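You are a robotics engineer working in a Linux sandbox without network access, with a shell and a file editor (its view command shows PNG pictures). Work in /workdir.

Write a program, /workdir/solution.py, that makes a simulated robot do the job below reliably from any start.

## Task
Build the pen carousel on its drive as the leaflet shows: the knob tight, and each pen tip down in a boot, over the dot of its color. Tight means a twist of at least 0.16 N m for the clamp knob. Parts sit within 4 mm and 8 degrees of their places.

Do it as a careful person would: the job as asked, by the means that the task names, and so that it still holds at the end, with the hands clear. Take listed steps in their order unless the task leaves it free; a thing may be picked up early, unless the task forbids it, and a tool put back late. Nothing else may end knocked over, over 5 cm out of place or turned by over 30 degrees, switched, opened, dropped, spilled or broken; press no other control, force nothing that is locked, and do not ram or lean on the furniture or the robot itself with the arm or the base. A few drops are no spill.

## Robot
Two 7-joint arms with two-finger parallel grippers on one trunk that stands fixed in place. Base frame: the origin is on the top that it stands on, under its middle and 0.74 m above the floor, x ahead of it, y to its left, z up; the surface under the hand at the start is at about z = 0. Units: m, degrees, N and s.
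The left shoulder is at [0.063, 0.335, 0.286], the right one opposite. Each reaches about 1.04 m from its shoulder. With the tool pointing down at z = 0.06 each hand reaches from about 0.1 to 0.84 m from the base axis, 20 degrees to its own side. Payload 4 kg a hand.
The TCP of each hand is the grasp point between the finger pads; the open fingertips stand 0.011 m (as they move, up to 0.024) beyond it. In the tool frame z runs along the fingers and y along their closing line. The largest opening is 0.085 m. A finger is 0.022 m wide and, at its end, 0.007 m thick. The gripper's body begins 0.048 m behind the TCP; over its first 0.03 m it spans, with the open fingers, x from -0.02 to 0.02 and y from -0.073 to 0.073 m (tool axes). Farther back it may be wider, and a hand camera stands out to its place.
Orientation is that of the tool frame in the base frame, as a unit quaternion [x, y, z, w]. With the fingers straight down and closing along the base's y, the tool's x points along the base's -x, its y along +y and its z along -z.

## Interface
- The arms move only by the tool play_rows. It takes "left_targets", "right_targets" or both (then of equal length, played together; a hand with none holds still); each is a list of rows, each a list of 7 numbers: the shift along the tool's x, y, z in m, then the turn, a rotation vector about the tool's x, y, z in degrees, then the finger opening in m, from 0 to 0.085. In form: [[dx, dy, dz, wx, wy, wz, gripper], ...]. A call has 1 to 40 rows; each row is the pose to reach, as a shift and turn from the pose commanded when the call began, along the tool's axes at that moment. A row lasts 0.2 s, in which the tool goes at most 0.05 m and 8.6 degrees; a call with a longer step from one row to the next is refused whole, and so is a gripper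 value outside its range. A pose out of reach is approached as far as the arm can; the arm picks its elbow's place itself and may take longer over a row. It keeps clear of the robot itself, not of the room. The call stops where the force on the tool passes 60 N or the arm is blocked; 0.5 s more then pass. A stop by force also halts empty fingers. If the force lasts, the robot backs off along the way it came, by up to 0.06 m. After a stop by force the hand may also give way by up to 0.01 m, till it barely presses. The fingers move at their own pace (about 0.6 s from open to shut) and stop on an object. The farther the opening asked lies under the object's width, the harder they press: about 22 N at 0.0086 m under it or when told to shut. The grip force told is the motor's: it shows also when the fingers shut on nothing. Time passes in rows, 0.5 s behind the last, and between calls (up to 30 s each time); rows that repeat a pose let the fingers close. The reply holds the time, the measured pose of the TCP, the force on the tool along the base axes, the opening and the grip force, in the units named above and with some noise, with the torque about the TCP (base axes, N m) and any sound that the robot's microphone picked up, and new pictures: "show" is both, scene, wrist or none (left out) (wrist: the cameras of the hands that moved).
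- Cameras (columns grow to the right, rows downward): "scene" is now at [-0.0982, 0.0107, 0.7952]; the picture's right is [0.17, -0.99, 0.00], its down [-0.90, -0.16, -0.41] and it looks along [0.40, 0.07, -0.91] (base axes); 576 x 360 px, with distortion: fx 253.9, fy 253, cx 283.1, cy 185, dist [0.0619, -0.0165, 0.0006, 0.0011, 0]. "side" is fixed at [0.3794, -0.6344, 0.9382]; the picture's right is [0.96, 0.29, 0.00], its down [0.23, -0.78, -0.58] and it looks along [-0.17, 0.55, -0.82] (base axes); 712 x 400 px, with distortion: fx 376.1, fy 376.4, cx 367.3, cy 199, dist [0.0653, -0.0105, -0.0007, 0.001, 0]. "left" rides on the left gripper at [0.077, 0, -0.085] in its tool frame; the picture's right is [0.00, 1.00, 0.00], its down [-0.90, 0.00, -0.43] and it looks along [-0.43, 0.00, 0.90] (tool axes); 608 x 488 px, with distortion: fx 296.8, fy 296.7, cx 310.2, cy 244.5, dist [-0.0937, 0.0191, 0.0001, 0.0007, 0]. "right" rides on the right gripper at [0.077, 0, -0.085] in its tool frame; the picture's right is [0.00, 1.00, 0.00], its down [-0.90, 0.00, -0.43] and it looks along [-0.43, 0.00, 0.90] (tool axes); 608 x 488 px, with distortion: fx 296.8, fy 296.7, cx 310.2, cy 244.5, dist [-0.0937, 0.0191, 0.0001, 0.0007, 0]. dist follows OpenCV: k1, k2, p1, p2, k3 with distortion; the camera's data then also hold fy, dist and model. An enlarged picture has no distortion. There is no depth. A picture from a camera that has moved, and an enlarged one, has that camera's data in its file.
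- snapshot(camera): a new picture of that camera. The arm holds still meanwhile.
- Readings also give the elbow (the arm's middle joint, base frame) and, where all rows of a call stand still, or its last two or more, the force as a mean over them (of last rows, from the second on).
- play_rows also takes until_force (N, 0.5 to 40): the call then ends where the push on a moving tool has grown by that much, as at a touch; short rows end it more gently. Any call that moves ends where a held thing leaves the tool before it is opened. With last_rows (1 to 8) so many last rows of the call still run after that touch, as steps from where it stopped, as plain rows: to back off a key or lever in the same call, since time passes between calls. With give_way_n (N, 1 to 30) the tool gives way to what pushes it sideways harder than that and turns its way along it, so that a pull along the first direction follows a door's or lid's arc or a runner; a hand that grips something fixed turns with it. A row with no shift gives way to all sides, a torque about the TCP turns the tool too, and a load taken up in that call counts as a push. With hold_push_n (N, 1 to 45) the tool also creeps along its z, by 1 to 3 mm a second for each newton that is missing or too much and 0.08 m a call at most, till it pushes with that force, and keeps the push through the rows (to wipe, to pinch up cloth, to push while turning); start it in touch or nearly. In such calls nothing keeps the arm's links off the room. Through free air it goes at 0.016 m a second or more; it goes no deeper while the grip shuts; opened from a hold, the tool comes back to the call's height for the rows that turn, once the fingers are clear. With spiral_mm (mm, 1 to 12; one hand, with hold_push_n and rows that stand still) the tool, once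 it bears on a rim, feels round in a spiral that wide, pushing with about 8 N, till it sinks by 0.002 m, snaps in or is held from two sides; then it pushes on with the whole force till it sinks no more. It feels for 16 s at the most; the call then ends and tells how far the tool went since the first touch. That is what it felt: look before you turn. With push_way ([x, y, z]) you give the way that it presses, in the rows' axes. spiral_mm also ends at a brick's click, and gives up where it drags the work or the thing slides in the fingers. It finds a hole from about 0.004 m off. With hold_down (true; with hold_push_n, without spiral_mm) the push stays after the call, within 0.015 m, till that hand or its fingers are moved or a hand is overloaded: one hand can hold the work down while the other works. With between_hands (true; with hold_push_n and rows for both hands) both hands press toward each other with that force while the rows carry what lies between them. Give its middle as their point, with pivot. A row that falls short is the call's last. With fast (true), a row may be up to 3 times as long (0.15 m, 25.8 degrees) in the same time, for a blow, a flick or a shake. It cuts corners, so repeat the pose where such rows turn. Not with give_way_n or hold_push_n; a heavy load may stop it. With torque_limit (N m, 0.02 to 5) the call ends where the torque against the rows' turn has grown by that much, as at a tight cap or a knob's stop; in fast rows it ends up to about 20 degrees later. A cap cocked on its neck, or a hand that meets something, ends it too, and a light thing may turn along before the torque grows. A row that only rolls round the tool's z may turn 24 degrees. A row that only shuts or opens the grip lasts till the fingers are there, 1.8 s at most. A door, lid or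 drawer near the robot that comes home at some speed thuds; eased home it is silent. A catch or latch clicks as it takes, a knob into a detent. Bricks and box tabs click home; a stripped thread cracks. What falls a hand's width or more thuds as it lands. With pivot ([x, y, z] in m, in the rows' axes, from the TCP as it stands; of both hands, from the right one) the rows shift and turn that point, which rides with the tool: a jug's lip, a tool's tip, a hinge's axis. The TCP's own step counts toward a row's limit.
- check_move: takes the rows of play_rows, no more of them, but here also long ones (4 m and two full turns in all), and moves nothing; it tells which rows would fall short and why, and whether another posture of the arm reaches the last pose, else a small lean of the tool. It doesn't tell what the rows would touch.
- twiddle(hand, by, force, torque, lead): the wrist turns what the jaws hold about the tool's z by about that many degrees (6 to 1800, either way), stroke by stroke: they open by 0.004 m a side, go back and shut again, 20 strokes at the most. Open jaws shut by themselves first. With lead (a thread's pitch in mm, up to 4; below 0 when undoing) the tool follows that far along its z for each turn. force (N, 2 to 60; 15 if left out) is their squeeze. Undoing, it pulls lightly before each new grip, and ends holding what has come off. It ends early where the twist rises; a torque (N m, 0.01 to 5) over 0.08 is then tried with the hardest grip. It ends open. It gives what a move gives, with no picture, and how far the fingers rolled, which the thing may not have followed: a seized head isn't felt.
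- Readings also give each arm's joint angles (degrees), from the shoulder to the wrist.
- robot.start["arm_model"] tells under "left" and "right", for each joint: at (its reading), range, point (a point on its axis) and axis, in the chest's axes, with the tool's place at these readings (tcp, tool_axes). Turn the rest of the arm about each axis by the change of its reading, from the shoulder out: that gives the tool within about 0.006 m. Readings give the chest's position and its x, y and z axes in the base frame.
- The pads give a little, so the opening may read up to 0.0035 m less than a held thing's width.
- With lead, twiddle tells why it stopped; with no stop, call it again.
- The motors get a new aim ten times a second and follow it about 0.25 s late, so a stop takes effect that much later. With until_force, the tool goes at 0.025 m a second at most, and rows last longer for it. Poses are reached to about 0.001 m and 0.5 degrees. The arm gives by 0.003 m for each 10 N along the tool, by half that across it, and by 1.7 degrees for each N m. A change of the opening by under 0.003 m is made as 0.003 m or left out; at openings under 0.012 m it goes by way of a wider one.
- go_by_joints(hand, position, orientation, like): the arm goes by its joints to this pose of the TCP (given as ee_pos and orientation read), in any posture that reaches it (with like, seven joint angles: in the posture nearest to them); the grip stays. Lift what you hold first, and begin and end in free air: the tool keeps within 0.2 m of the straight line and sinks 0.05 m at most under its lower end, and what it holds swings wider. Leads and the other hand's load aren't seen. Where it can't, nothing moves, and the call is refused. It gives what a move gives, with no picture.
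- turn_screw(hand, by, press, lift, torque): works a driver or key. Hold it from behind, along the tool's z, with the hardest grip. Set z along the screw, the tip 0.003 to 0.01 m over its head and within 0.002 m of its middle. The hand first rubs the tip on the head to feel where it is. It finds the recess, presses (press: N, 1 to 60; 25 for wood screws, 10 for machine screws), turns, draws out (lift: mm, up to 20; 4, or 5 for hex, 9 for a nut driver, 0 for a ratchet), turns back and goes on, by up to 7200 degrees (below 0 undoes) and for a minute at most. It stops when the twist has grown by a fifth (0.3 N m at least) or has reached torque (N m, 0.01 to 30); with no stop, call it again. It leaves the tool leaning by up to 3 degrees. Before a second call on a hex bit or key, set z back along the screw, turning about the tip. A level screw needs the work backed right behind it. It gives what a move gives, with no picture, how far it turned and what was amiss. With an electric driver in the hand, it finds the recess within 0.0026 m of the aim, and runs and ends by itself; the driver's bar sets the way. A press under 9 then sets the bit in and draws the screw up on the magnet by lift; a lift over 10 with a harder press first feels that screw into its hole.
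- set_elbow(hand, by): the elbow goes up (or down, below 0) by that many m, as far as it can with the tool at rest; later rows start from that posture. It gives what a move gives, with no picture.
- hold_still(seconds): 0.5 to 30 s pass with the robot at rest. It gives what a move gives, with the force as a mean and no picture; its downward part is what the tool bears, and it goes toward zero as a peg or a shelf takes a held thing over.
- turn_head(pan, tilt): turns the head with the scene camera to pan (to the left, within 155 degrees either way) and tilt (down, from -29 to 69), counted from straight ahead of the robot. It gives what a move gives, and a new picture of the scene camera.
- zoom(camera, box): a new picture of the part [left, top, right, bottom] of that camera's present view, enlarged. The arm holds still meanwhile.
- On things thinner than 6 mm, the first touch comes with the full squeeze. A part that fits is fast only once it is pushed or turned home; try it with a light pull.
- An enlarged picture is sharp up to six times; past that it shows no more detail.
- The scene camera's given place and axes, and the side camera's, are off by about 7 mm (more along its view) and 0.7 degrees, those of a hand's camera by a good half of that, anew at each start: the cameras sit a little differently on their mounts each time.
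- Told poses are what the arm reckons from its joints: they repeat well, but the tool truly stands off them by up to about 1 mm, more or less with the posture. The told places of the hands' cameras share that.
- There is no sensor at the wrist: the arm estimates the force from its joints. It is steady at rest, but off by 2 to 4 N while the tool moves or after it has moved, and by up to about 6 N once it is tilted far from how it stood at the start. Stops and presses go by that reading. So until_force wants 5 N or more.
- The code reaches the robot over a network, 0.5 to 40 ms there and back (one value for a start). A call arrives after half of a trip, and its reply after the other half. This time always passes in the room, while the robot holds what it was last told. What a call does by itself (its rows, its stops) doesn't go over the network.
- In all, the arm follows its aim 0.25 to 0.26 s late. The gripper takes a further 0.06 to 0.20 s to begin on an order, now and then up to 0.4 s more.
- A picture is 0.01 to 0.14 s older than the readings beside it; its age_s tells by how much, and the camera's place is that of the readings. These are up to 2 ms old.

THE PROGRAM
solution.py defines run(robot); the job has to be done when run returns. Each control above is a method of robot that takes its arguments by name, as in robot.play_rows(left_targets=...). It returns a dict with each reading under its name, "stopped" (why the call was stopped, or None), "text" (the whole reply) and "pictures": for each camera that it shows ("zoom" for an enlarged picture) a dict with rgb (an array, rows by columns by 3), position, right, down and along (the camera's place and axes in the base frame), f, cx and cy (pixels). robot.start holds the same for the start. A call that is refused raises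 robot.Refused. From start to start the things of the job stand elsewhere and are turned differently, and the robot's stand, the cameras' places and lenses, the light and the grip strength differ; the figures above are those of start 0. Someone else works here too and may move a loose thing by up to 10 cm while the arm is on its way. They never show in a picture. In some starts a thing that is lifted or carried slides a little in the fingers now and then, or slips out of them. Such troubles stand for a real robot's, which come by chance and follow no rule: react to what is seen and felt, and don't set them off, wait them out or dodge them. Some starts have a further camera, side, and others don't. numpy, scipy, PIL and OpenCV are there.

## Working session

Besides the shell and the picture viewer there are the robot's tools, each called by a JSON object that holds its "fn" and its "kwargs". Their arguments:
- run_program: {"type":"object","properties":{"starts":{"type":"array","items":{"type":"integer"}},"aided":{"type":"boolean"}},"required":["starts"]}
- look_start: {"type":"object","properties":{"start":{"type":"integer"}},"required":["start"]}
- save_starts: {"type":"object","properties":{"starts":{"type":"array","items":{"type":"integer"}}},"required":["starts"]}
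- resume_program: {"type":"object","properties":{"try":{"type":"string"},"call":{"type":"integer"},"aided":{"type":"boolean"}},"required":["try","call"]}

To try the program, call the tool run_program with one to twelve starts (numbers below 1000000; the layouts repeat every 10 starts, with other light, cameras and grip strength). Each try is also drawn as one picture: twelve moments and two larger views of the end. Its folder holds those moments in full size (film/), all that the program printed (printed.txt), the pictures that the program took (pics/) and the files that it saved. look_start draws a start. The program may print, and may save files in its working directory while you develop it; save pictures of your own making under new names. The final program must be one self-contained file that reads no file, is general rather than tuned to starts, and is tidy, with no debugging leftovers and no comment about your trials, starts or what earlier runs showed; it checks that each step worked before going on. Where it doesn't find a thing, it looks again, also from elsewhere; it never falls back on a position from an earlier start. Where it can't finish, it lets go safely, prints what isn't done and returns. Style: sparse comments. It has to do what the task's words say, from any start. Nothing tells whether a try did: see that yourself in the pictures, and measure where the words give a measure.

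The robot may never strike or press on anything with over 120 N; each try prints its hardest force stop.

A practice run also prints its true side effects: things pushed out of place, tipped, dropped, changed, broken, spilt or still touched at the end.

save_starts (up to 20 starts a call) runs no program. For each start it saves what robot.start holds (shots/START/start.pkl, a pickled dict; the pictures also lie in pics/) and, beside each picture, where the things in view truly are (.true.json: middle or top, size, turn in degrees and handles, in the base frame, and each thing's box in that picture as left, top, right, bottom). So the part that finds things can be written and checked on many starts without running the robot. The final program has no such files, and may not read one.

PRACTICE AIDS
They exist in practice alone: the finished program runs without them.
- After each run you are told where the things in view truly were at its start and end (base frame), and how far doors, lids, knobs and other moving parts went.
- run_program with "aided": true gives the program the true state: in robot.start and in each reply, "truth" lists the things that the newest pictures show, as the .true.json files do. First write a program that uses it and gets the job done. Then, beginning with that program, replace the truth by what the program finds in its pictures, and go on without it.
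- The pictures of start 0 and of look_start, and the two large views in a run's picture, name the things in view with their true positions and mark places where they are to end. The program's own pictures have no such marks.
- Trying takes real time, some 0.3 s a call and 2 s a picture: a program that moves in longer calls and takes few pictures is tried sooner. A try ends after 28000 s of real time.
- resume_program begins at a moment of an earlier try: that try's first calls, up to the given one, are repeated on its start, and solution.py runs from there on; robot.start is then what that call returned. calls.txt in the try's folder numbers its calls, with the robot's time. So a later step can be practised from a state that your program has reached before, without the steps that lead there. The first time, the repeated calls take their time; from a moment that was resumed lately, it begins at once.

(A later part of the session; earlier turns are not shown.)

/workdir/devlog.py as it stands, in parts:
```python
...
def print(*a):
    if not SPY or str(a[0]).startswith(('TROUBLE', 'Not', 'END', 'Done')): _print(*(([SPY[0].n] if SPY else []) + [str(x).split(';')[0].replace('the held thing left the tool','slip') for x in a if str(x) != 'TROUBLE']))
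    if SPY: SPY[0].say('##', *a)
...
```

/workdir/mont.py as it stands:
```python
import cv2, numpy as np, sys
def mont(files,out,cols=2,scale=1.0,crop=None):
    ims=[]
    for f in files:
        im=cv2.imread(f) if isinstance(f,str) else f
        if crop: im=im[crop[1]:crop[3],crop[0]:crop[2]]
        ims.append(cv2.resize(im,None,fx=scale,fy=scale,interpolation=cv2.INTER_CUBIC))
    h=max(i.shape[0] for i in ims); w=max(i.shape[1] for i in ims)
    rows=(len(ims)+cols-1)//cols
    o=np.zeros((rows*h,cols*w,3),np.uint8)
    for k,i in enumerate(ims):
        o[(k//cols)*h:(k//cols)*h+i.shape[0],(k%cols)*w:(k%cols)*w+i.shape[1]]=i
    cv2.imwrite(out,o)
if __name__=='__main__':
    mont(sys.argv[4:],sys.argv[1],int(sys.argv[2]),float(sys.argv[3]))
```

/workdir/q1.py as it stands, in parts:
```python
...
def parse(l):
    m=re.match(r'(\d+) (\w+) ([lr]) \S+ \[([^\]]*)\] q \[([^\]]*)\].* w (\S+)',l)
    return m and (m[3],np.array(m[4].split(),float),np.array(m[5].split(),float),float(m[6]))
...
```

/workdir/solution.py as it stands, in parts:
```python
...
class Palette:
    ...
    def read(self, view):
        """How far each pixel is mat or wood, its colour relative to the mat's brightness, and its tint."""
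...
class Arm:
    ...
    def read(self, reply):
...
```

```bash
cd /workdir; grep -n "#" solution.py | wc -l
```

```text
8
```

```bash
cd /workdir && cat > unused.py <<'E'
import ast,collections,re
src=open('solution.py').read()
t=ast.parse(src)
defs=[]
for n in ast.walk(t):
    if isinstance(n,(ast.FunctionDef,ast.ClassDef)): defs.append(n.name)
for n in t.body:
    if isinstance(n,ast.Assign):
        for x in ast.walk(n.targets[0]):
            if isinstance(x,ast.Name): defs.append(x.id)
    if isinstance(n,(ast.Import,ast.ImportFrom)):
        for a in n.names: defs.append(a.asname or a.name)
for d in sorted(set(defs)):
    if len(re.findall(r'\b'+re.escape(d)+r'\b',src))<2: print('unused',d)
for f in ast.walk(t):
    if isinstance(f,ast.FunctionDef):
        st=collections.Counter(); ld=collections.Counter()
        for x in ast.walk(f):
            if isinstance(x,ast.Name):
                (st if isinstance(x.ctx,ast.Store) else ld)[x.id]+=1
        for k in st:
            if not ld[k] and k!='_': print(f.name,'unused local',k)
        for a in f.args.args:
            if a.arg!='self' and not ld[a.arg]: print(f.name,'unused arg',a.arg)
attrs=collections.Counter(); loads=collections.Counter()
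for x in ast.walk(t):
    if isinstance(x,ast.Attribute):
        (attrs if isinstance(x.ctx,ast.Store) else loads)[x.attr]+=1
print([a for a in attrs if not loads[a]])
E
python3 unused.py; grep -n "#" solution.py; grep -n "print(" solution.py; cp -r src src_ctx12; cp solution.py sol_ctx12.py
```

```text
unused run
[]
422:# A part is made of frusta (x, y, low, low radius, high, high radius) in mm, from the middle of its bottom.
431:# Further sharp rims (x, y, height, radius) in mm.
532:# Kind, its points of one colour, those round them, and turns to try.
1379:# A part's width where it is held, the fingertips' height on it, its seat's height, and from how high it may fall in.
1384:# Lean toward the cap, the fingertips' distance from the nib, greatest sideways lean and drawback for a lying pen.
1391:# Lean toward the top, and drawback, for any other part that lies on its side.
1490:            # The arm keeps clear of the robot as if its fingers were wide open.
1632:# The pens of the leaflet's last two steps, as their dots' colours relative to the mat.
2020:        print("Done: the carousel is built and the knob is tight.")
2022:        print("Not done (%s). Left to do: %s." % (trouble, job.undone() or "a last check"))
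```

{"fn": "run_program", "kwargs": {"starts": [144,145,146,147,148,149,150,151,152,153], "aided": false}}

```text
start 144: the program ran to its end; ended at 1136 s after 477 calls; force stops 0; side effects: none; picture: runs/043_start144/film.png
truly, at the start (base frame, m): carousel wheel middle [0.352, 0.257, 0.012], turned 7.0 degrees; rubber boot middle [0.402, 0.028, 0.01], turned -6.0 degrees; rubber boot middle [0.142, 0.118, 0.01], turned -35.0 degrees; rubber boot middle [0.408, 0.118, 0.01], turned 2.0 degrees; rubber boot middle [0.183, -0.086, 0.01], turned -161.0 degrees; rubber boot middle [0.374, -0.215, 0.01], turned -140.0 degrees; rubber boot middle [0.338, 0.091, 0.01], turned 144.0 degrees; rubber boot middle [0.265, 0.092, 0.01], turned -130.0 degrees; rubber boot middle [0.339, 0.139, 0.01], turned 11.0 degrees; spacer sleeve middle [0.496, -0.04, 0.009], turned 176.0 degrees; pen guide middle [0.374, -0.329, 0.01], turned 172.0 degrees; black plotter pen middle [0.487, -0.227, 0.008], turned -127.0 degrees; red plotter pen middle [0.209, -0.213, 0.008], turned 120.0 degrees; green plotter pen middle [0.154, -0.302, 0.008], turned 94.0 degrees; blue plotter pen middle [0.133, -0.015, 0.008], turned 148.0 degrees; purple plotter pen middle [0.33, -0.42, 0.008], turned 87.0 degrees
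truly, at the end (base frame, m): carousel wheel middle [0.316, -0.075, 0.041], turned 0.0 degrees; rubber boot middle [0.286, -0.105, 0.043], turned -21.0 degrees; rubber boot middle [0.316, -0.033, 0.043], turned -96.0 degrees; rubber boot middle [0.345, -0.045, 0.043], turned 2.0 degrees; rubber boot middle [0.274, -0.075, 0.043], turned -173.0 degrees; rubber boot middle [0.286, -0.045, 0.043], turned -80.0 degrees; rubber boot middle [0.346, -0.105, 0.043], turned 158.0 degrees; rubber boot middle [0.316, -0.117, 0.043], turned -100.0 degrees; rubber boot middle [0.358, -0.075, 0.043], turned -20.0 degrees; spacer sleeve middle [0.316, -0.074, 0.062], turned 171.0 degrees; pen guide middle [0.316, -0.075, 0.08], turned -178.0 degrees; black plotter pen middle [0.274, -0.076, 0.07], turned -166.0 degrees; red plotter pen middle [0.288, -0.106, 0.07], turned -108.0 degrees; green plotter pen middle [0.317, -0.117, 0.07], turned -95.0 degrees; blue plotter pen middle [0.347, -0.104, 0.07], turned 8.0 degrees; purple plotter pen middle [0.358, -0.074, 0.07], turned -122.0 degrees
Done: the carousel is built and the knob is tight.

start 145: the program ran to its end; ended at 2291 s after 872 calls; force stops 0; side effects: none; picture: runs/043_start145/film.png
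truly, at the start (base frame, m): carousel wheel middle [0.341, 0.339, 0.012], turned -149.0 degrees; rubber boot middle [0.452, 0.002, 0.01], turned 173.0 degrees; rubber boot middle [0.459, 0.09, 0.01], turned 163.0 degrees; rubber boot middle [0.168, 0.005, 0.01], turned -9.0 degrees; rubber boot middle [0.386, 0.098, 0.01], turned 28.0 degrees; rubber boot middle [0.292, 0.111, 0.01], turned 165.0 degrees; rubber boot middle [0.522, -0.039, 0.01], turned 159.0 degrees; rubber boot middle [0.435, -0.039, 0.01], turned 3.0 degrees; rubber boot middle [0.149, 0.223, 0.01], turned 70.0 degrees; spacer sleeve middle [0.199, -0.166, 0.009], turned 119.0 degrees; pen guide middle [0.403, -0.289, 0.01], turned -28.0 degrees; black plotter pen middle [0.391, -0.174, 0.008], turned 132.0 degrees; red plotter pen middle [0.209, -0.317, 0.008], turned 8.0 degrees; green plotter pen middle [0.122, -0.021, 0.008], turned -15.0 degrees; blue plotter pen middle [0.134, -0.232, 0.008], turned -35.0 degrees; purple plotter pen middle [0.43, -0.43, 0.008], turned -147.0 degrees
truly, at the end (base frame, m): carousel wheel middle [0.316, -0.025, 0.041], turned 90.0 degrees; rubber boot middle [0.286, -0.054, 0.043], turned 127.0 degrees; rubber boot middle [0.317, 0.017, 0.043], turned 111.0 degrees; rubber boot middle [0.346, 0.005, 0.043], turned 26.0 degrees; rubber boot middle [0.358, -0.026, 0.043], turned 180.0 degrees; rubber boot middle [0.316, -0.067, 0.043], turned 68.0 degrees; rubber boot middle [0.346, -0.055, 0.043], turned -24.0 degrees; spacer sleeve middle [0.317, -0.025, 0.062], turned 133.0 degrees; pen guide middle [0.316, -0.025, 0.08], turned 0.0 degrees; black plotter pen middle [0.274, -0.025, 0.07], turned 117.0 degrees; red plotter pen middle [0.287, -0.055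, 0.07], turned 21.0 degrees; green plotter pen middle [0.316, -0.067, 0.07], turned 160.0 degrees; blue plotter pen middle [0.346, -0.054, 0.07], turned 176.0 degrees; purple plotter pen middle [0.358, -0.025, 0.07], turned -16.0 degrees; orange plotter pen middle [0.345, 0.005, 0.07], turned 39.0 degrees; brown plotter pen middle [0.316, 0.017, 0.07], turned -156.0 degrees
Not done (the fingers have no room at the yellow pen). Left to do: fit the yellow pen.

start 146: the program ran to its end; ended at 1201 s after 518 calls; force stops 0; side effects: none; picture: runs/043_start146/film.png
truly, at the start (base frame, m): carousel wheel middle [0.072, 0.164, 0.012], turned -149.0 degrees; rubber boot middle [0.477, -0.162, 0.01], turned 3.0 degrees; rubber boot middle [0.336, 0.13, 0.01], turned 59.0 degrees; rubber boot middle [0.455, 0.221, 0.01], turned 32.0 degrees; rubber boot middle [0.415, 0.115, 0.01], turned 111.0 degrees; rubber boot middle [0.339, -0.295, 0.01], turned -8.0 degrees; rubber boot middle [0.252, 0.111, 0.01], turned -81.0 degrees; rubber boot middle [0.238, 0.172, 0.01], turned -88.0 degrees; rubber boot middle [0.198, -0.013, 0.01], turned -164.0 degrees; spacer sleeve middle [0.382, 0.011, 0.009], turned -56.0 degrees; pen guide middle [0.407, -0.461, 0.01], turned 65.0 degrees; black plotter pen middle [0.336, -0.248, 0.008], turned -73.0 degrees; red plotter pen middle [0.462, -0.091, 0.008], turned 71.0 degrees; green plotter pen middle [0.223, -0.488, 0.007], turned -92.0 degrees; blue plotter pen middle [0.203, 0.039, 0.008], turned 44.0 degrees; purple plotter pen middle [0.479, -0.275, 0.008], turned -28.0 degrees
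truly, at the end (base frame, m): carousel wheel middle [0.316, -0.125, 0.041], turned 90.0 degrees; rubber boot middle [0.345, -0.095, 0.043], turned 50.0 degrees; rubber boot middle [0.286, -0.154, 0.043], turned 12.0 degrees; rubber boot middle [0.345, -0.155, 0.043], turned 4.0 degrees; rubber boot middle [0.274, -0.125, 0.043], turned 127.0 degrees; rubber boot middle [0.358, -0.125, 0.043], turned 21.0 degrees; rubber boot middle [0.286, -0.095, 0.043], turned -82.0 degrees; rubber boot middle [0.315, -0.167, 0.043], turned -86.0 degrees; rubber boot middle [0.316, -0.083, 0.043], turned -163.0 degrees; spacer sleeve middle [0.316, -0.125, 0.062], turned -41.0 degrees; pen guide middle [0.316, -0.125, 0.08], turned 88.0 degrees; black plotter pen middle [0.274, -0.123, 0.07], turned -109.0 degrees; red plotter pen middle [0.285, -0.153, 0.07], turned -96.0 degrees; green plotter pen middle [0.314, -0.167, 0.07], turned -112.0 degrees; blue plotter pen middle [0.345, -0.156, 0.07], turned 180.0 degrees; purple plotter pen middle [0.358, -0.127, 0.07], turned -158.0 degrees
Done: the carousel is built and the knob is tight.

start 147: the program ran to its end; ended at 1537 s after 574 calls; force stops 0; side effects: none; picture: runs/043_start147/film.png
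truly, at the start (base frame, m): carousel wheel middle [0.399, 0.086, 0.012], turned -165.0 degrees; rubber boot middle [0.253, 0.246, 0.01], turned 8.0 degrees; rubber boot middle [0.475, -0.06, 0.01], turned -89.0 degrees; rubber boot middle [0.235, 0.048, 0.01], turned 130.0 degrees; rubber boot middle [0.127, 0.039, 0.01], turned -14.0 degrees; rubber boot middle [0.415, -0.202, 0.01], turned 59.0 degrees; rubber boot middle [0.446, -0.022, 0.01], turned 20.0 degrees; rubber boot middle [0.305, 0.194, 0.01], turned -176.0 degrees; rubber boot middle [0.439, 0.222, 0.01], turned 179.0 degrees; spacer sleeve middle [0.345, -0.203, 0.009], turned 18.0 degrees; pen guide middle [0.348, -0.295, 0.01], turned 179.0 degrees; black plotter pen middle [0.379, -0.068, 0.008], turned 50.0 degrees; red plotter pen middle [0.135, -0.159, 0.008], turned 90.0 degrees; green plotter pen middle [0.124, -0.046, 0.008], turned 124.0 degrees; blue plotter pen middle [0.018, -0.103, 0.008], turned -58.0 degrees; purple plotter pen middle [0.184, -0.422, 0.007], turned 90.0 degrees
truly, at the end (base frame, m): carousel wheel middle [0.266, -0.075, 0.041], turned 180.0 degrees; rubber boot middle [0.308, -0.075, 0.043], turned 6.0 degrees; rubber boot middle [0.265, -0.117, 0.043], turned 167.0 degrees; rubber boot middle [0.236, -0.045, 0.043], turned 159.0 degrees; rubber boot middle [0.224, -0.075, 0.043], turned 31.0 degrees; rubber boot middle [0.296, -0.105, 0.043], turned 103.0 degrees; rubber boot middle [0.236, -0.104, 0.043], turned 4.0 degrees; rubber boot middle [0.296, -0.045, 0.043], turned -100.0 degrees; rubber boot middle [0.266, -0.033, 0.043], turned 161.0 degrees; spacer sleeve middle [0.266, -0.075, 0.062], turned 34.0 degrees; pen guide middle [0.266, -0.075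, 0.08], turned -92.0 degrees; black plotter pen middle [0.224, -0.073, 0.07], turned 0.0 degrees; red plotter pen middle [0.236, -0.104, 0.07], turned -110.0 degrees; green plotter pen middle [0.265, -0.117, 0.07], turned -134.0 degrees; blue plotter pen middle [0.295, -0.106, 0.07], turned -88.0 degrees; purple plotter pen middle [0.308, -0.077, 0.07], turned -63.0 degrees
Done: the carousel is built and the knob is tight.

start 148: the program ran to its end; ended at 1147 s after 494 calls; force stops 0; side effects: none; picture: runs/043_start148/film.png
truly, at the start (base frame, m): carousel wheel middle [0.392, 0.195, 0.012], turned 167.0 degrees; rubber boot middle [0.25, 0.142, 0.01], turned -14.0 degrees; rubber boot middle [0.287, 0.295, 0.01], turned -151.0 degrees; rubber boot middle [0.151, 0.227, 0.01], turned 110.0 degrees; rubber boot middle [0.092, 0.125, 0.01], turned -53.0 degrees; rubber boot middle [0.182, -0.047, 0.01], turned 15.0 degrees; rubber boot middle [0.547, 0.161, 0.01], turned 64.0 degrees; rubber boot middle [0.395, 0.049, 0.01], turned 84.0 degrees; rubber boot middle [0.297, 0.074, 0.01], turned 3.0 degrees; spacer sleeve middle [0.525, 0.068, 0.009], turned -142.0 degrees; pen guide middle [0.404, -0.296, 0.01], turned 5.0 degrees; black plotter pen middle [0.25, -0.436, 0.008], turned 79.0 degrees; red plotter pen middle [0.161, -0.111, 0.008], turned -8.0 degrees; green plotter pen middle [0.421, -0.437, 0.008], turned 157.0 degrees; blue plotter pen middle [0.514, -0.277, 0.008], turned -176.0 degrees; purple plotter pen middle [0.097, -0.215, 0.008], turned 92.0 degrees
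truly, at the end (base frame, m): carousel wheel middle [0.316, -0.075, 0.041], turned 90.0 degrees; rubber boot middle [0.345, -0.045, 0.043], turned 48.0 degrees; rubber boot middle [0.346, -0.105, 0.043], turned -141.0 degrees; rubber boot middle [0.316, -0.117, 0.043], turned 80.0 degrees; rubber boot middle [0.316, -0.033, 0.043], turned -113.0 degrees; rubber boot middle [0.286, -0.045, 0.043], turned 15.0 degrees; rubber boot middle [0.358, -0.075, 0.043], turned 5.0 degrees; rubber boot middle [0.274, -0.075, 0.043], turned 97.0 degrees; rubber boot middle [0.286, -0.104, 0.043], turned -42.0 degrees; spacer sleeve middle [0.316, -0.075, 0.062], turned -97.0 degrees; pen guide middle [0.316, -0.075, 0.08], turned -1.0 degrees; black plotter pen middle [0.274, -0.074, 0.07], turned 87.0 degrees; red plotter pen middle [0.286, -0.104, 0.07], turned -14.0 degrees; green plotter pen middle [0.315, -0.117, 0.07], turned -166.0 degrees; blue plotter pen middle [0.344, -0.105, 0.07], turned -149.0 degrees; purple plotter pen middle [0.358, -0.076, 0.07], turned -105.0 degrees
Done: the carousel is built and the knob is tight.

start 149: the program ran to its end; ended at 1380 s after 564 calls; force stops 0; side effects: none; picture: runs/043_start149/film.png
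truly, at the start (base frame, m): carousel wheel middle [0.466, 0.274, 0.012], turned -86.0 degrees; rubber boot middle [0.253, 0.186, 0.01], turned -47.0 degrees; rubber boot middle [0.433, 0.078, 0.01], turned -55.0 degrees; rubber boot middle [0.353, 0.104, 0.01], turned 38.0 degrees; rubber boot middle [0.295, 0.3, 0.01], turned 9.0 degrees; rubber boot middle [0.287, -0.126, 0.01], turned 14.0 degrees; rubber boot middle [0.358, -0.177, 0.01], turned -98.0 degrees; rubber boot middle [0.213, 0.114, 0.01], turned -35.0 degrees; rubber boot middle [0.201, 0.016, 0.01], turned 41.0 degrees; spacer sleeve middle [0.42, 0.157, 0.009], turned -129.0 degrees; pen guide middle [0.452, -0.418, 0.01], turned -63.0 degrees; black plotter pen middle [0.212, -0.374, 0.008], turned -74.0 degrees; red plotter pen middle [0.374, -0.124, 0.008], turned 52.0 degrees; green plotter pen middle [0.409, -0.073, 0.008], turned 154.0 degrees; blue plotter pen middle [0.481, -0.131, 0.008], turned -21.0 degrees; purple plotter pen middle [0.136, -0.219, 0.008], turned -90.0 degrees
truly, at the end (base frame, m): carousel wheel middle [0.316, -0.025, 0.041], turned 180.0 degrees; rubber boot middle [0.346, 0.004, 0.043], turned -64.0 degrees; rubber boot middle [0.286, -0.055, 0.043], turned -84.0 degrees; rubber boot middle [0.346, -0.055, 0.043], turned -83.0 degrees; rubber boot middle [0.358, -0.025, 0.043], turned 12.0 degrees; rubber boot middle [0.287, 0.005, 0.043], turned 93.0 degrees; rubber boot middle [0.316, 0.017, 0.043], turned -23.0 degrees; rubber boot middle [0.316, -0.067, 0.043], turned -79.0 degrees; rubber boot middle [0.274, -0.025, 0.043], turned 84.0 degrees; spacer sleeve middle [0.316, -0.025, 0.062], turned -143.0 degrees; pen guide middle [0.316, -0.025, 0.08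], turned -2.0 degrees; black plotter pen middle [0.274, -0.023, 0.07], turned 161.0 degrees; red plotter pen middle [0.285, -0.054, 0.07], turned 24.0 degrees; green plotter pen middle [0.314, -0.067, 0.07], turned -172.0 degrees; blue plotter pen middle [0.344, -0.056, 0.07], turned 167.0 degrees; purple plotter pen middle [0.358, -0.027, 0.07], turned -71.0 degrees
Done: the carousel is built and the knob is tight.

start 150: the program ran to its end; ended at 1300 s after 505 calls; force stops 0; side effects: none; picture: runs/043_start150/film.png
truly, at the start (base frame, m): carousel wheel middle [0.402, 0.28, 0.012], turned -96.0 degrees; rubber boot middle [0.392, -0.106, 0.01], turned -179.0 degrees; rubber boot middle [0.278, 0.223, 0.01], turned 129.0 degrees; rubber boot middle [0.204, 0.172, 0.01], turned 59.0 degrees; rubber boot middle [0.088, 0.145, 0.01], turned 167.0 degrees; rubber boot middle [0.504, -0.044, 0.01], turned -12.0 degrees; rubber boot middle [0.363, 0.143, 0.01], turned -75.0 degrees; rubber boot middle [0.26, 0.283, 0.01], turned -19.0 degrees; rubber boot middle [0.205, 0.334, 0.01], turned 7.0 degrees; spacer sleeve middle [0.408, -0.165, 0.009], turned -179.0 degrees; pen guide middle [0.502, -0.292, 0.01], turned 74.0 degrees; black plotter pen middle [0.303, -0.112, 0.007], turned -82.0 degrees; red plotter pen middle [0.095, -0.148, 0.008], turned 164.0 degrees; green plotter pen middle [0.293, -0.089, 0.007], turned -123.0 degrees; blue plotter pen middle [0.215, 0.068, 0.008], turned 151.0 degrees; purple plotter pen middle [0.141, 0.033, 0.008], turned 95.0 degrees
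truly, at the end (base frame, m): carousel wheel middle [0.316, 0.025, 0.041], turned -180.0 degrees; rubber boot middle [0.286, 0.054, 0.043], turned -127.0 degrees; rubber boot middle [0.346, 0.054, 0.043], turned 144.0 degrees; rubber boot middle [0.316, 0.067, 0.043], turned 43.0 degrees; rubber boot middle [0.316, -0.017, 0.043], turned 138.0 degrees; rubber boot middle [0.274, 0.025, 0.043], turned 18.0 degrees; rubber boot middle [0.286, -0.005, 0.043], turned -89.0 degrees; rubber boot middle [0.358, 0.025, 0.043], turned -5.0 degrees; rubber boot middle [0.346, -0.005, 0.043], turned -84.0 degrees; spacer sleeve middle [0.316, 0.024, 0.062], turned -179.0 degrees; pen guide middle [0.316, 0.025, 0.08], turned 89.0 degrees; black plotter pen middle [0.274, 0.025, 0.07], turned -103.0 degrees; red plotter pen middle [0.286, -0.004, 0.07], turned 50.0 degrees; green plotter pen middle [0.316, -0.017, 0.07], turned -66.0 degrees; blue plotter pen middle [0.345, -0.005, 0.07], turned 144.0 degrees; purple plotter pen middle [0.358, 0.024, 0.07], turned -156.0 degrees
Done: the carousel is built and the knob is tight.

start 151: the program ran to its end; ended at 1193 s after 497 calls; force stops 0; side effects: none; picture: runs/043_start151/film.png
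truly, at the start (base frame, m): carousel wheel middle [0.416, 0.243, 0.012], turned -17.0 degrees; rubber boot middle [0.169, 0.156, 0.01], turned -105.0 degrees; rubber boot middle [0.112, 0.211, 0.01], turned -127.0 degrees; rubber boot middle [0.383, 0.049, 0.01], turned 162.0 degrees; rubber boot middle [0.209, 0.309, 0.01], turned 144.0 degrees; rubber boot middle [0.281, -0.126, 0.01], turned 162.0 degrees; rubber boot middle [0.358, 0.393, 0.01], turned 50.0 degrees; rubber boot middle [0.244, 0.217, 0.01], turned 157.0 degrees; rubber boot middle [0.111, 0.066, 0.01], turned -14.0 degrees; spacer sleeve middle [0.411, 0.005, 0.009], turned -43.0 degrees; pen guide middle [0.237, -0.404, 0.01], turned 131.0 degrees; black plotter pen middle [0.155, -0.094, 0.008], turned 88.0 degrees; red plotter pen middle [0.319, -0.243, 0.008], turned -88.0 degrees; green plotter pen middle [0.012, -0.219, 0.008], turned 154.0 degrees; blue plotter pen middle [0.401, -0.041, 0.008], turned -98.0 degrees; purple plotter pen middle [0.289, -0.188, 0.008], turned -59.0 degrees
truly, at the end (base frame, m): carousel wheel middle [0.266, 0.025, 0.041], turned -90.0 degrees; rubber boot middle [0.236, -0.005, 0.043], turned -90.0 degrees; rubber boot middle [0.266, -0.017, 0.043], turned -173.0 degrees; rubber boot middle [0.236, 0.055, 0.043], turned -168.0 degrees; rubber boot middle [0.296, -0.005, 0.043], turned -154.0 degrees; rubber boot middle [0.266, 0.067, 0.043], turned -125.0 degrees; rubber boot middle [0.308, 0.025, 0.043], turned -82.0 degrees; rubber boot middle [0.295, 0.055, 0.043], turned 157.0 degrees; rubber boot middle [0.224, 0.025, 0.043], turned -59.0 degrees; spacer sleeve middle [0.266, 0.025, 0.062], turned -73.0 degrees; pen guide middle [0.266,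 0.025, 0.08], turned -91.0 degrees; black plotter pen middle [0.224, 0.026, 0.07], turned 102.0 degrees; red plotter pen middle [0.237, -0.004, 0.07], turned 55.0 degrees; green plotter pen middle [0.266, -0.017, 0.07], turned -159.0 degrees; blue plotter pen middle [0.295, -0.005, 0.07], turned -125.0 degrees; purple plotter pen middle [0.308, 0.025, 0.07], turned -53.0 degrees
Done: the carousel is built and the knob is tight.

start 152: the program ran to its end; ended at 1286 s after 517 calls; force stops 0; side effects: none; picture: runs/043_start152/film.png
truly, at the start (base frame, m): carousel wheel middle [0.418, 0.095, 0.012], turned 53.0 degrees; rubber boot middle [0.321, 0.219, 0.01], turned -48.0 degrees; rubber boot middle [0.466, -0.138, 0.01], turned -119.0 degrees; rubber boot middle [0.12, 0.231, 0.01], turned 18.0 degrees; rubber boot middle [0.131, 0.032, 0.01], turned -72.0 degrees; rubber boot middle [0.362, 0.27, 0.01], turned -86.0 degrees; rubber boot middle [0.185, -0.185, 0.01], turned 38.0 degrees; rubber boot middle [0.216, 0.107, 0.01], turned -110.0 degrees; rubber boot middle [0.21, 0.048, 0.01], turned -127.0 degrees; spacer sleeve middle [0.018, -0.201, 0.009], turned 18.0 degrees; pen guide middle [0.321, -0.263, 0.01], turned -179.0 degrees; black plotter pen middle [0.37, -0.159, 0.008], turned -32.0 degrees; red plotter pen middle [0.405, -0.083, 0.008], turned -122.0 degrees; green plotter pen middle [0.176, -0.099, 0.008], turned -15.0 degrees; blue plotter pen middle [0.387, -0.358, 0.008], turned -118.0 degrees; purple plotter pen middle [0.342, -0.447, 0.008], turned 165.0 degrees
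truly, at the end (base frame, m): carousel wheel middle [0.266, -0.075, 0.041], turned 0.0 degrees; rubber boot middle [0.296, -0.045, 0.043], turned -109.0 degrees; rubber boot middle [0.236, -0.105, 0.043], turned -118.0 degrees; rubber boot middle [0.296, -0.105, 0.043], turned -27.0 degrees; rubber boot middle [0.224, -0.075, 0.043], turned -27.0 degrees; rubber boot middle [0.308, -0.075, 0.043], turned -100.0 degrees; rubber boot middle [0.266, -0.117, 0.043], turned 68.0 degrees; rubber boot middle [0.266, -0.033, 0.043], turned -140.0 degrees; rubber boot middle [0.236, -0.046, 0.043], turned -112.0 degrees; spacer sleeve middle [0.266, -0.075, 0.062], turned 79.0 degrees; pen guide middle [0.266, -0.075, 0.08], turned -92.0 degrees; black plotter pen middle [0.224, -0.074, 0.07], turned -8.0 degrees; red plotter pen middle [0.236, -0.104, 0.07], turned 62.0 degrees; green plotter pen middle [0.265, -0.117, 0.07], turned -117.0 degrees; blue plotter pen middle [0.295, -0.105, 0.07], turned -172.0 degrees; purple plotter pen middle [0.308, -0.076, 0.07], turned -144.0 degrees
Done: the carousel is built and the knob is tight.

start 153: the program ran to its end; ended at 1162 s after 502 calls; force stops 0; side effects: none; picture: runs/043_start153/film.png
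truly, at the start (base frame, m): carousel wheel middle [0.405, 0.199, 0.012], turned 120.0 degrees; rubber boot middle [0.205, -0.071, 0.01], turned -69.0 degrees; rubber boot middle [0.301, 0.347, 0.01], turned 62.0 degrees; rubber boot middle [0.361, 0.085, 0.01], turned -155.0 degrees; rubber boot middle [0.199, 0.152, 0.01], turned 98.0 degrees; rubber boot middle [0.177, 0.023, 0.01], turned 50.0 degrees; rubber boot middle [0.522, -0.124, 0.01], turned 162.0 degrees; rubber boot middle [0.406, 0.086, 0.01], turned 79.0 degrees; rubber boot middle [0.175, -0.034, 0.01], turned 33.0 degrees; spacer sleeve middle [0.17, -0.339, 0.009], turned -120.0 degrees; pen guide middle [0.464, -0.334, 0.01], turned 136.0 degrees; black plotter pen middle [0.475, -0.042, 0.008], turned 96.0 degrees; red plotter pen middle [0.358, -0.173, 0.008], turned -1.0 degrees; green plotter pen middle [0.322, -0.387, 0.008], turned 129.0 degrees; blue plotter pen middle [0.134, -0.126, 0.008], turned 174.0 degrees; purple plotter pen middle [0.21, -0.416, 0.008], turned 90.0 degrees
truly, at the end (base frame, m): carousel wheel middle [0.316, -0.025, 0.041], turned 90.0 degrees; rubber boot middle [0.286, 0.005, 0.043], turned -69.0 degrees; rubber boot middle [0.358, -0.025, 0.043], turned -71.0 degrees; rubber boot middle [0.316, -0.067, 0.043], turned -145.0 degrees; rubber boot middle [0.345, 0.005, 0.043], turned 65.0 degrees; rubber boot middle [0.286, -0.054, 0.043], turned 6.0 degrees; rubber boot middle [0.316, 0.017, 0.043], turned 152.0 degrees; rubber boot middle [0.345, -0.055, 0.043], turned 93.0 degrees; rubber boot middle [0.274, -0.025, 0.043], turned 4.0 degrees; spacer sleeve middle [0.316, -0.025, 0.062], turned -125.0 degrees; pen guide middle [0.316, -0.025, 0.08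], turned -179.0 degrees; black plotter pen middle [0.274, -0.025, 0.07], turned 129.0 degrees; red plotter pen middle [0.286, -0.055, 0.07], turned 45.0 degrees; green plotter pen middle [0.316, -0.067, 0.07], turned -148.0 degrees; blue plotter pen middle [0.346, -0.055, 0.07], turned -170.0 degrees; purple plotter pen middle [0.357, -0.024, 0.07], turned -156.0 degrees
Done: the carousel is built and the knob is tight.
```

```bash
cd /workdir && ls runs/043_start144 runs/043_start144/film && ls runs/043_start144/pics | tail -12 && ls runs/043_start144/pics | wc -l && tail -12 runs/043_start144/calls.txt | cut -c1-200; cat g5.py
```

```text
runs/043_start144:
calls.txt
film
film.png
pics
printed.txt
solution.py

runs/043_start144/film:
00_0s.png
01_34s.png
02_104s.png
03_129s.png
04_162s.png
05_229s.png
06_284s.png
07_405s.png
08_588s.png
09_770s.png
10_1061s.png
11_1136s.png
511_zoom.json
511_zoom.png
512_zoom.json
512_zoom.png
518_zoom.json
518_zoom.png
520_zoom.json
520_zoom.png
523_zoom.json
523_zoom.png
525_zoom.json
525_zoom.png
274
463 1110.4 s play_rows
464 1111.4 s play_rows
465 1112.5 s play_rows
466 1113.4 s play_rows
467 1113.4 s zoom
468 1116.3 s go_by_joints
469 1116.3 s zoom
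470 1121.2 s go_by_joints
471 1121.2 s zoom
472 1127.1 s go_by_joints
473 1127.1 s zoom
474 1135.6 s go_by_joints
# g5.py RUN... : the last picture of each run
import pickle,sys,glob,cv2,numpy as np,os
from mont import mont
ims=[]
for a in sys.argv[1:]:
  for r in sorted(glob.glob(f'runs/{a}*')):
    if not os.path.exists(r+'/log.pkl'): continue
    l=pickle.load(open(r+'/log.pkl','rb'))[-2]; im=cv2.imdecode(l['pic']['rgb'],1)[:,:,::-1]; h,w=im.shape[:2]; im=im[:,(w-h)//2:(w+h)//2]
    im=cv2.resize((255*(im/255.)**.75).astype(np.uint8),(220,220),interpolation=cv2.INTER_AREA); cv2.putText(im,r[6:8]+'.'+r[14:],(3,14),0,.5,(0,255,255),1); ims.append(im)
mont(ims,'v/a.png',min(len(ims),7))
```

View /workdir/runs/043_start145/film.png

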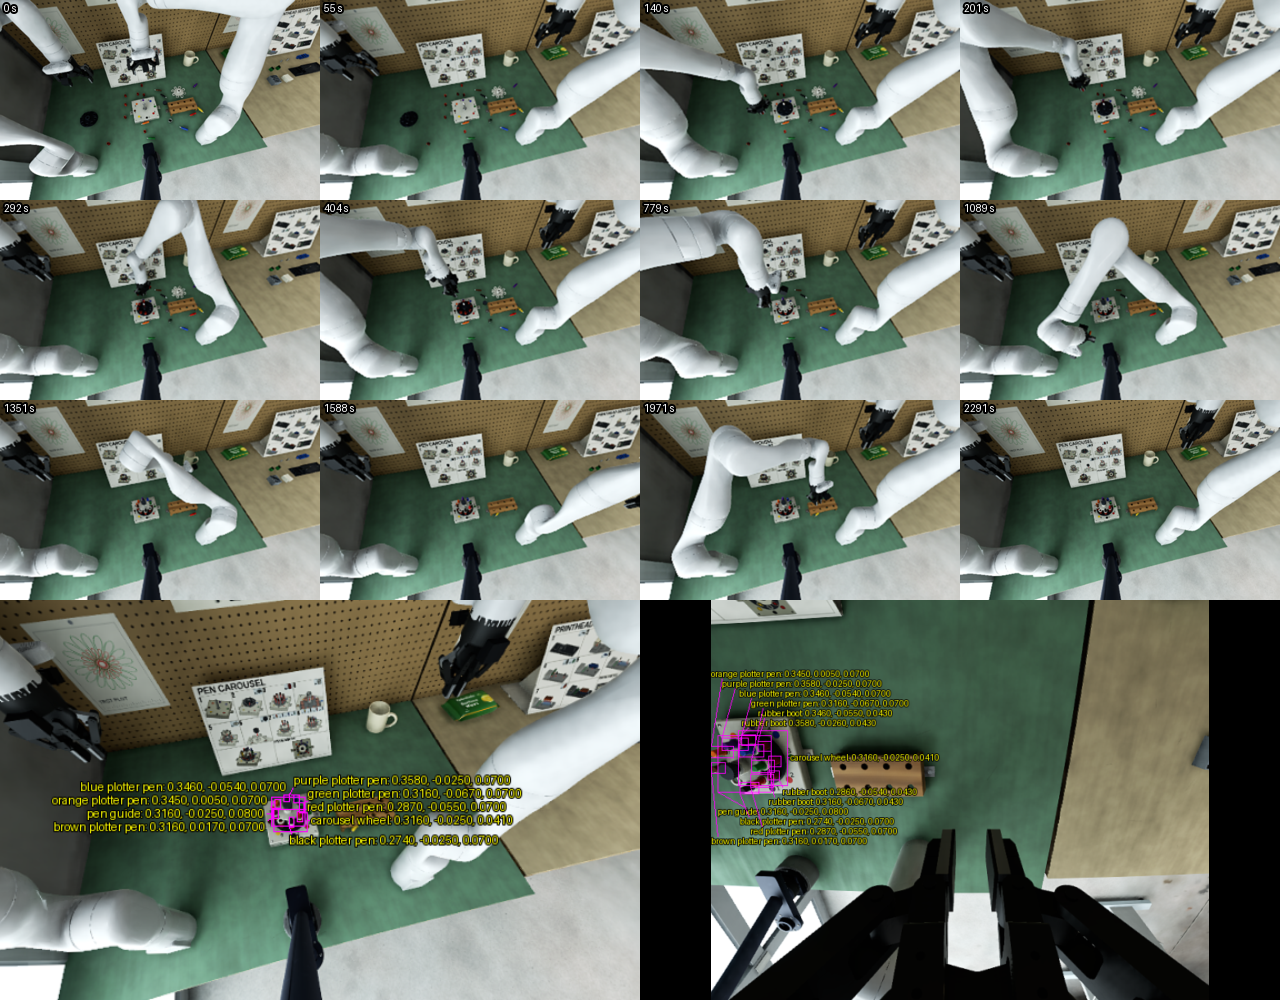

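```bash
cd /workdir && cat > g6.py <<'E'
# g6.py RUNprefix : last 2 pictures of each final-build run
import sys,glob,cv2,numpy as np,os
from mont import mont
ims=[]
for a in sys.argv[1:]:
  for r in sorted(glob.glob(f'runs/{a}*')):
    fs=sorted(glob.glob(r+'/pics/*.png'),key=lambda f:int(os.path.basename(f).split('_')[0]))
    for f in fs[-2:]:
        im=cv2.imread(f)[:,:,::-1]; h,w=im.shape[:2]; im=im[:,(w-h)//2:(w+h)//2] if w>h else im
        im=cv2.resize((255*(im/255.)**.75).astype(np.uint8),(300,300),interpolation=cv2.INTER_AREA); cv2.putText(im,r[6:8]+'.'+r[14:],(3,14),0,.5,(0,255,255),1); ims.append(im)
mont(ims,'v/a.png',min(len(ims),6))
E
python3 g6.py 043; awk '$2>1300' runs/043_start145/calls.txt | awk '{printf "%s:%s:%s ", $1,$2,substr($4,1,2)}' | cut -c1-3000; ls runs/043_start145/pics/*.png | wc -l
```

```text
473:1300.7:pl 474:1301.6:pl 475:1302.7:pl 476:1303.6:pl 477:1303.6:zo 478:1311.0:go 479:1311.0:zo 480:1313.4:pl 481:1315.5:pl 482:1316.7:pl 483:1318.2:pl 484:1326.4:go 485:1329.7:pl 486:1330.6:pl 487:1331.7:pl 488:1332.8:pl 489:1344.9:go 490:1344.9:zo 491:1348.2:go 492:1348.2:zo 493:1351.0:pl 494:1353.2:pl 495:1354.3:pl 496:1355.8:pl 497:1360.2:go 498:1362.2:go 499:1363.1:pl 500:1364.7:go 501:1364.8:zo 502:1368.8:go 503:1368.8:zo 504:1370.4:go 505:1370.4:zo 506:1371.7:go 507:1371.7:zo 508:1376.1:go 509:1376.1:zo 510:1377.5:go 511:1377.5:zo 512:1379.2:go 513:1379.2:zo 514:1385.2:go 515:1385.3:zo 516:1389.6:go 517:1389.6:zo 518:1398.8:go 519:1398.8:zo 520:1411.0:go 521:1414.6:go 522:1415.5:go 523:1415.5:zo 524:1417.8:pl 525:1420.0:pl 526:1420.9:pl 527:1422.4:pl 528:1447.3:go 529:1451.3:go 530:1454.6:pl 531:1455.5:pl 532:1456.6:pl 533:1457.5:pl 534:1469.3:go 535:1475.4:go 536:1475.4:zo 537:1478.6:go 538:1478.6:zo 539:1482.1:go 540:1482.1:zo 541:1484.5:pl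 542:1486.6:pl 543:1488.0:pl 544:1489.5:pl 545:1496.2:go 546:1496.2:zo 547:1496.2:zo 548:1497.2:pl 549:1500.9:pl 550:1501.8:pl 551:1502.9:pl 552:1504.0:pl 553:1504.0:zo 554:1508.3:go 555:1508.3:zo 556:1510.9:go 557:1510.9:zo 558:1512.5:go 559:1512.5:zo 560:1513.8:go 561:1513.8:zo 562:1517.6:go 563:1517.6:zo 564:1518.7:go 565:1518.7:zo 566:1520.3:go 567:1520.3:zo 568:1529.9:go 569:1529.9:zo 570:1534.4:go 571:1536.8:go 572:1536.8:zo 573:1540.3:go 574:1555.0:go 575:1557.4:go 576:1557.4:zo 577:1563.5:go 578:1578.2:go 579:1588.4:go 580:1590.4:go 581:1590.4:zo 582:1595.5:go 583:1595.5:zo 584:1599.0:go 585:1603.3:go 586:1603.3:zo 587:1613.2:go 588:1614.6:go 589:1614.6:zo 590:1616.3:go 591:1616.3:zo 592:1617.6:go 593:1617.6:zo 594:1620.4:go 595:1620.4:zo 596:1621.7:go 597:1621.7:zo 598:1623.5:go 599:1623.5:zo 600:1631.4:go 601:1631.4:zo 602:1638.3:go 603:1638.3:zo 604:1644.3:go 605:1644.3:zo 606:1650.2:go 607:1650.2:zo 608:1657.6:go 609:1657.6:zo 610:1659.2:go 611:1659.2:zo 612:1660.6:go 613:1660.6:zo 614:1665.0:go 615:1665.0:zo 616:1666.2:go 617:1666.2:zo 618:1667.9:go 619:1667.9:zo 620:1672.2:go 621:1673.5:go 622:1673.5:zo 623:1675.0:go 624:1675.0:zo 625:1676.3:go 626:1676.3:zo 627:1681.7:go 628:1681.7:zo 629:1683.0:go 630:1683.0:zo 631:1684.5:go 632:1684.5:zo 633:1690.0:go 634:1690.0:zo 635:1694.3:go 636:1694.3:zo 637:1696.8:go 638:1696.8:zo 639:1701.3:go 640:1701.3:zo 641:1704.0:go 642:1704.0:zo 643:1705.5:go 644:1705.5:zo 645:1706.8:go 646:1706.8:zo 647:1711.2:go 648:1711.2:zo 649:1712.4:go 650:1712.4:zo 651:1714.0:go 652:1714.0:zo 653:1719.9:go 654:1719.9:zo 655:1724.2:go 656:1724.2:zo 657:1733.3:go 658:1733.3:zo 659:1741.7:go 660:1741.7:zo 661:1746.9:go 662:1746.9:zo 663:1748.5:go 664:1748.5:zo 665:1750.0:go 666:1750.0:zo 667:1753.7:go 668:1753.7:zo 669:1754.9:go 670:1754.9:zo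 671:1756.6:go 672:1756.6:zo 673:1766.9:go 674:1766.9:zo 675:1771.4:go 676:1773.8:go 677:1773.8:zo 678:1777.9:go 679:1792.6:go 680:1795.1:go 681:1795.1:zo 682:1797.9:go 683:1797.9:zo 684:1811.8:go 685:1811.8:zo 686:1815.4:go 687:
290
```

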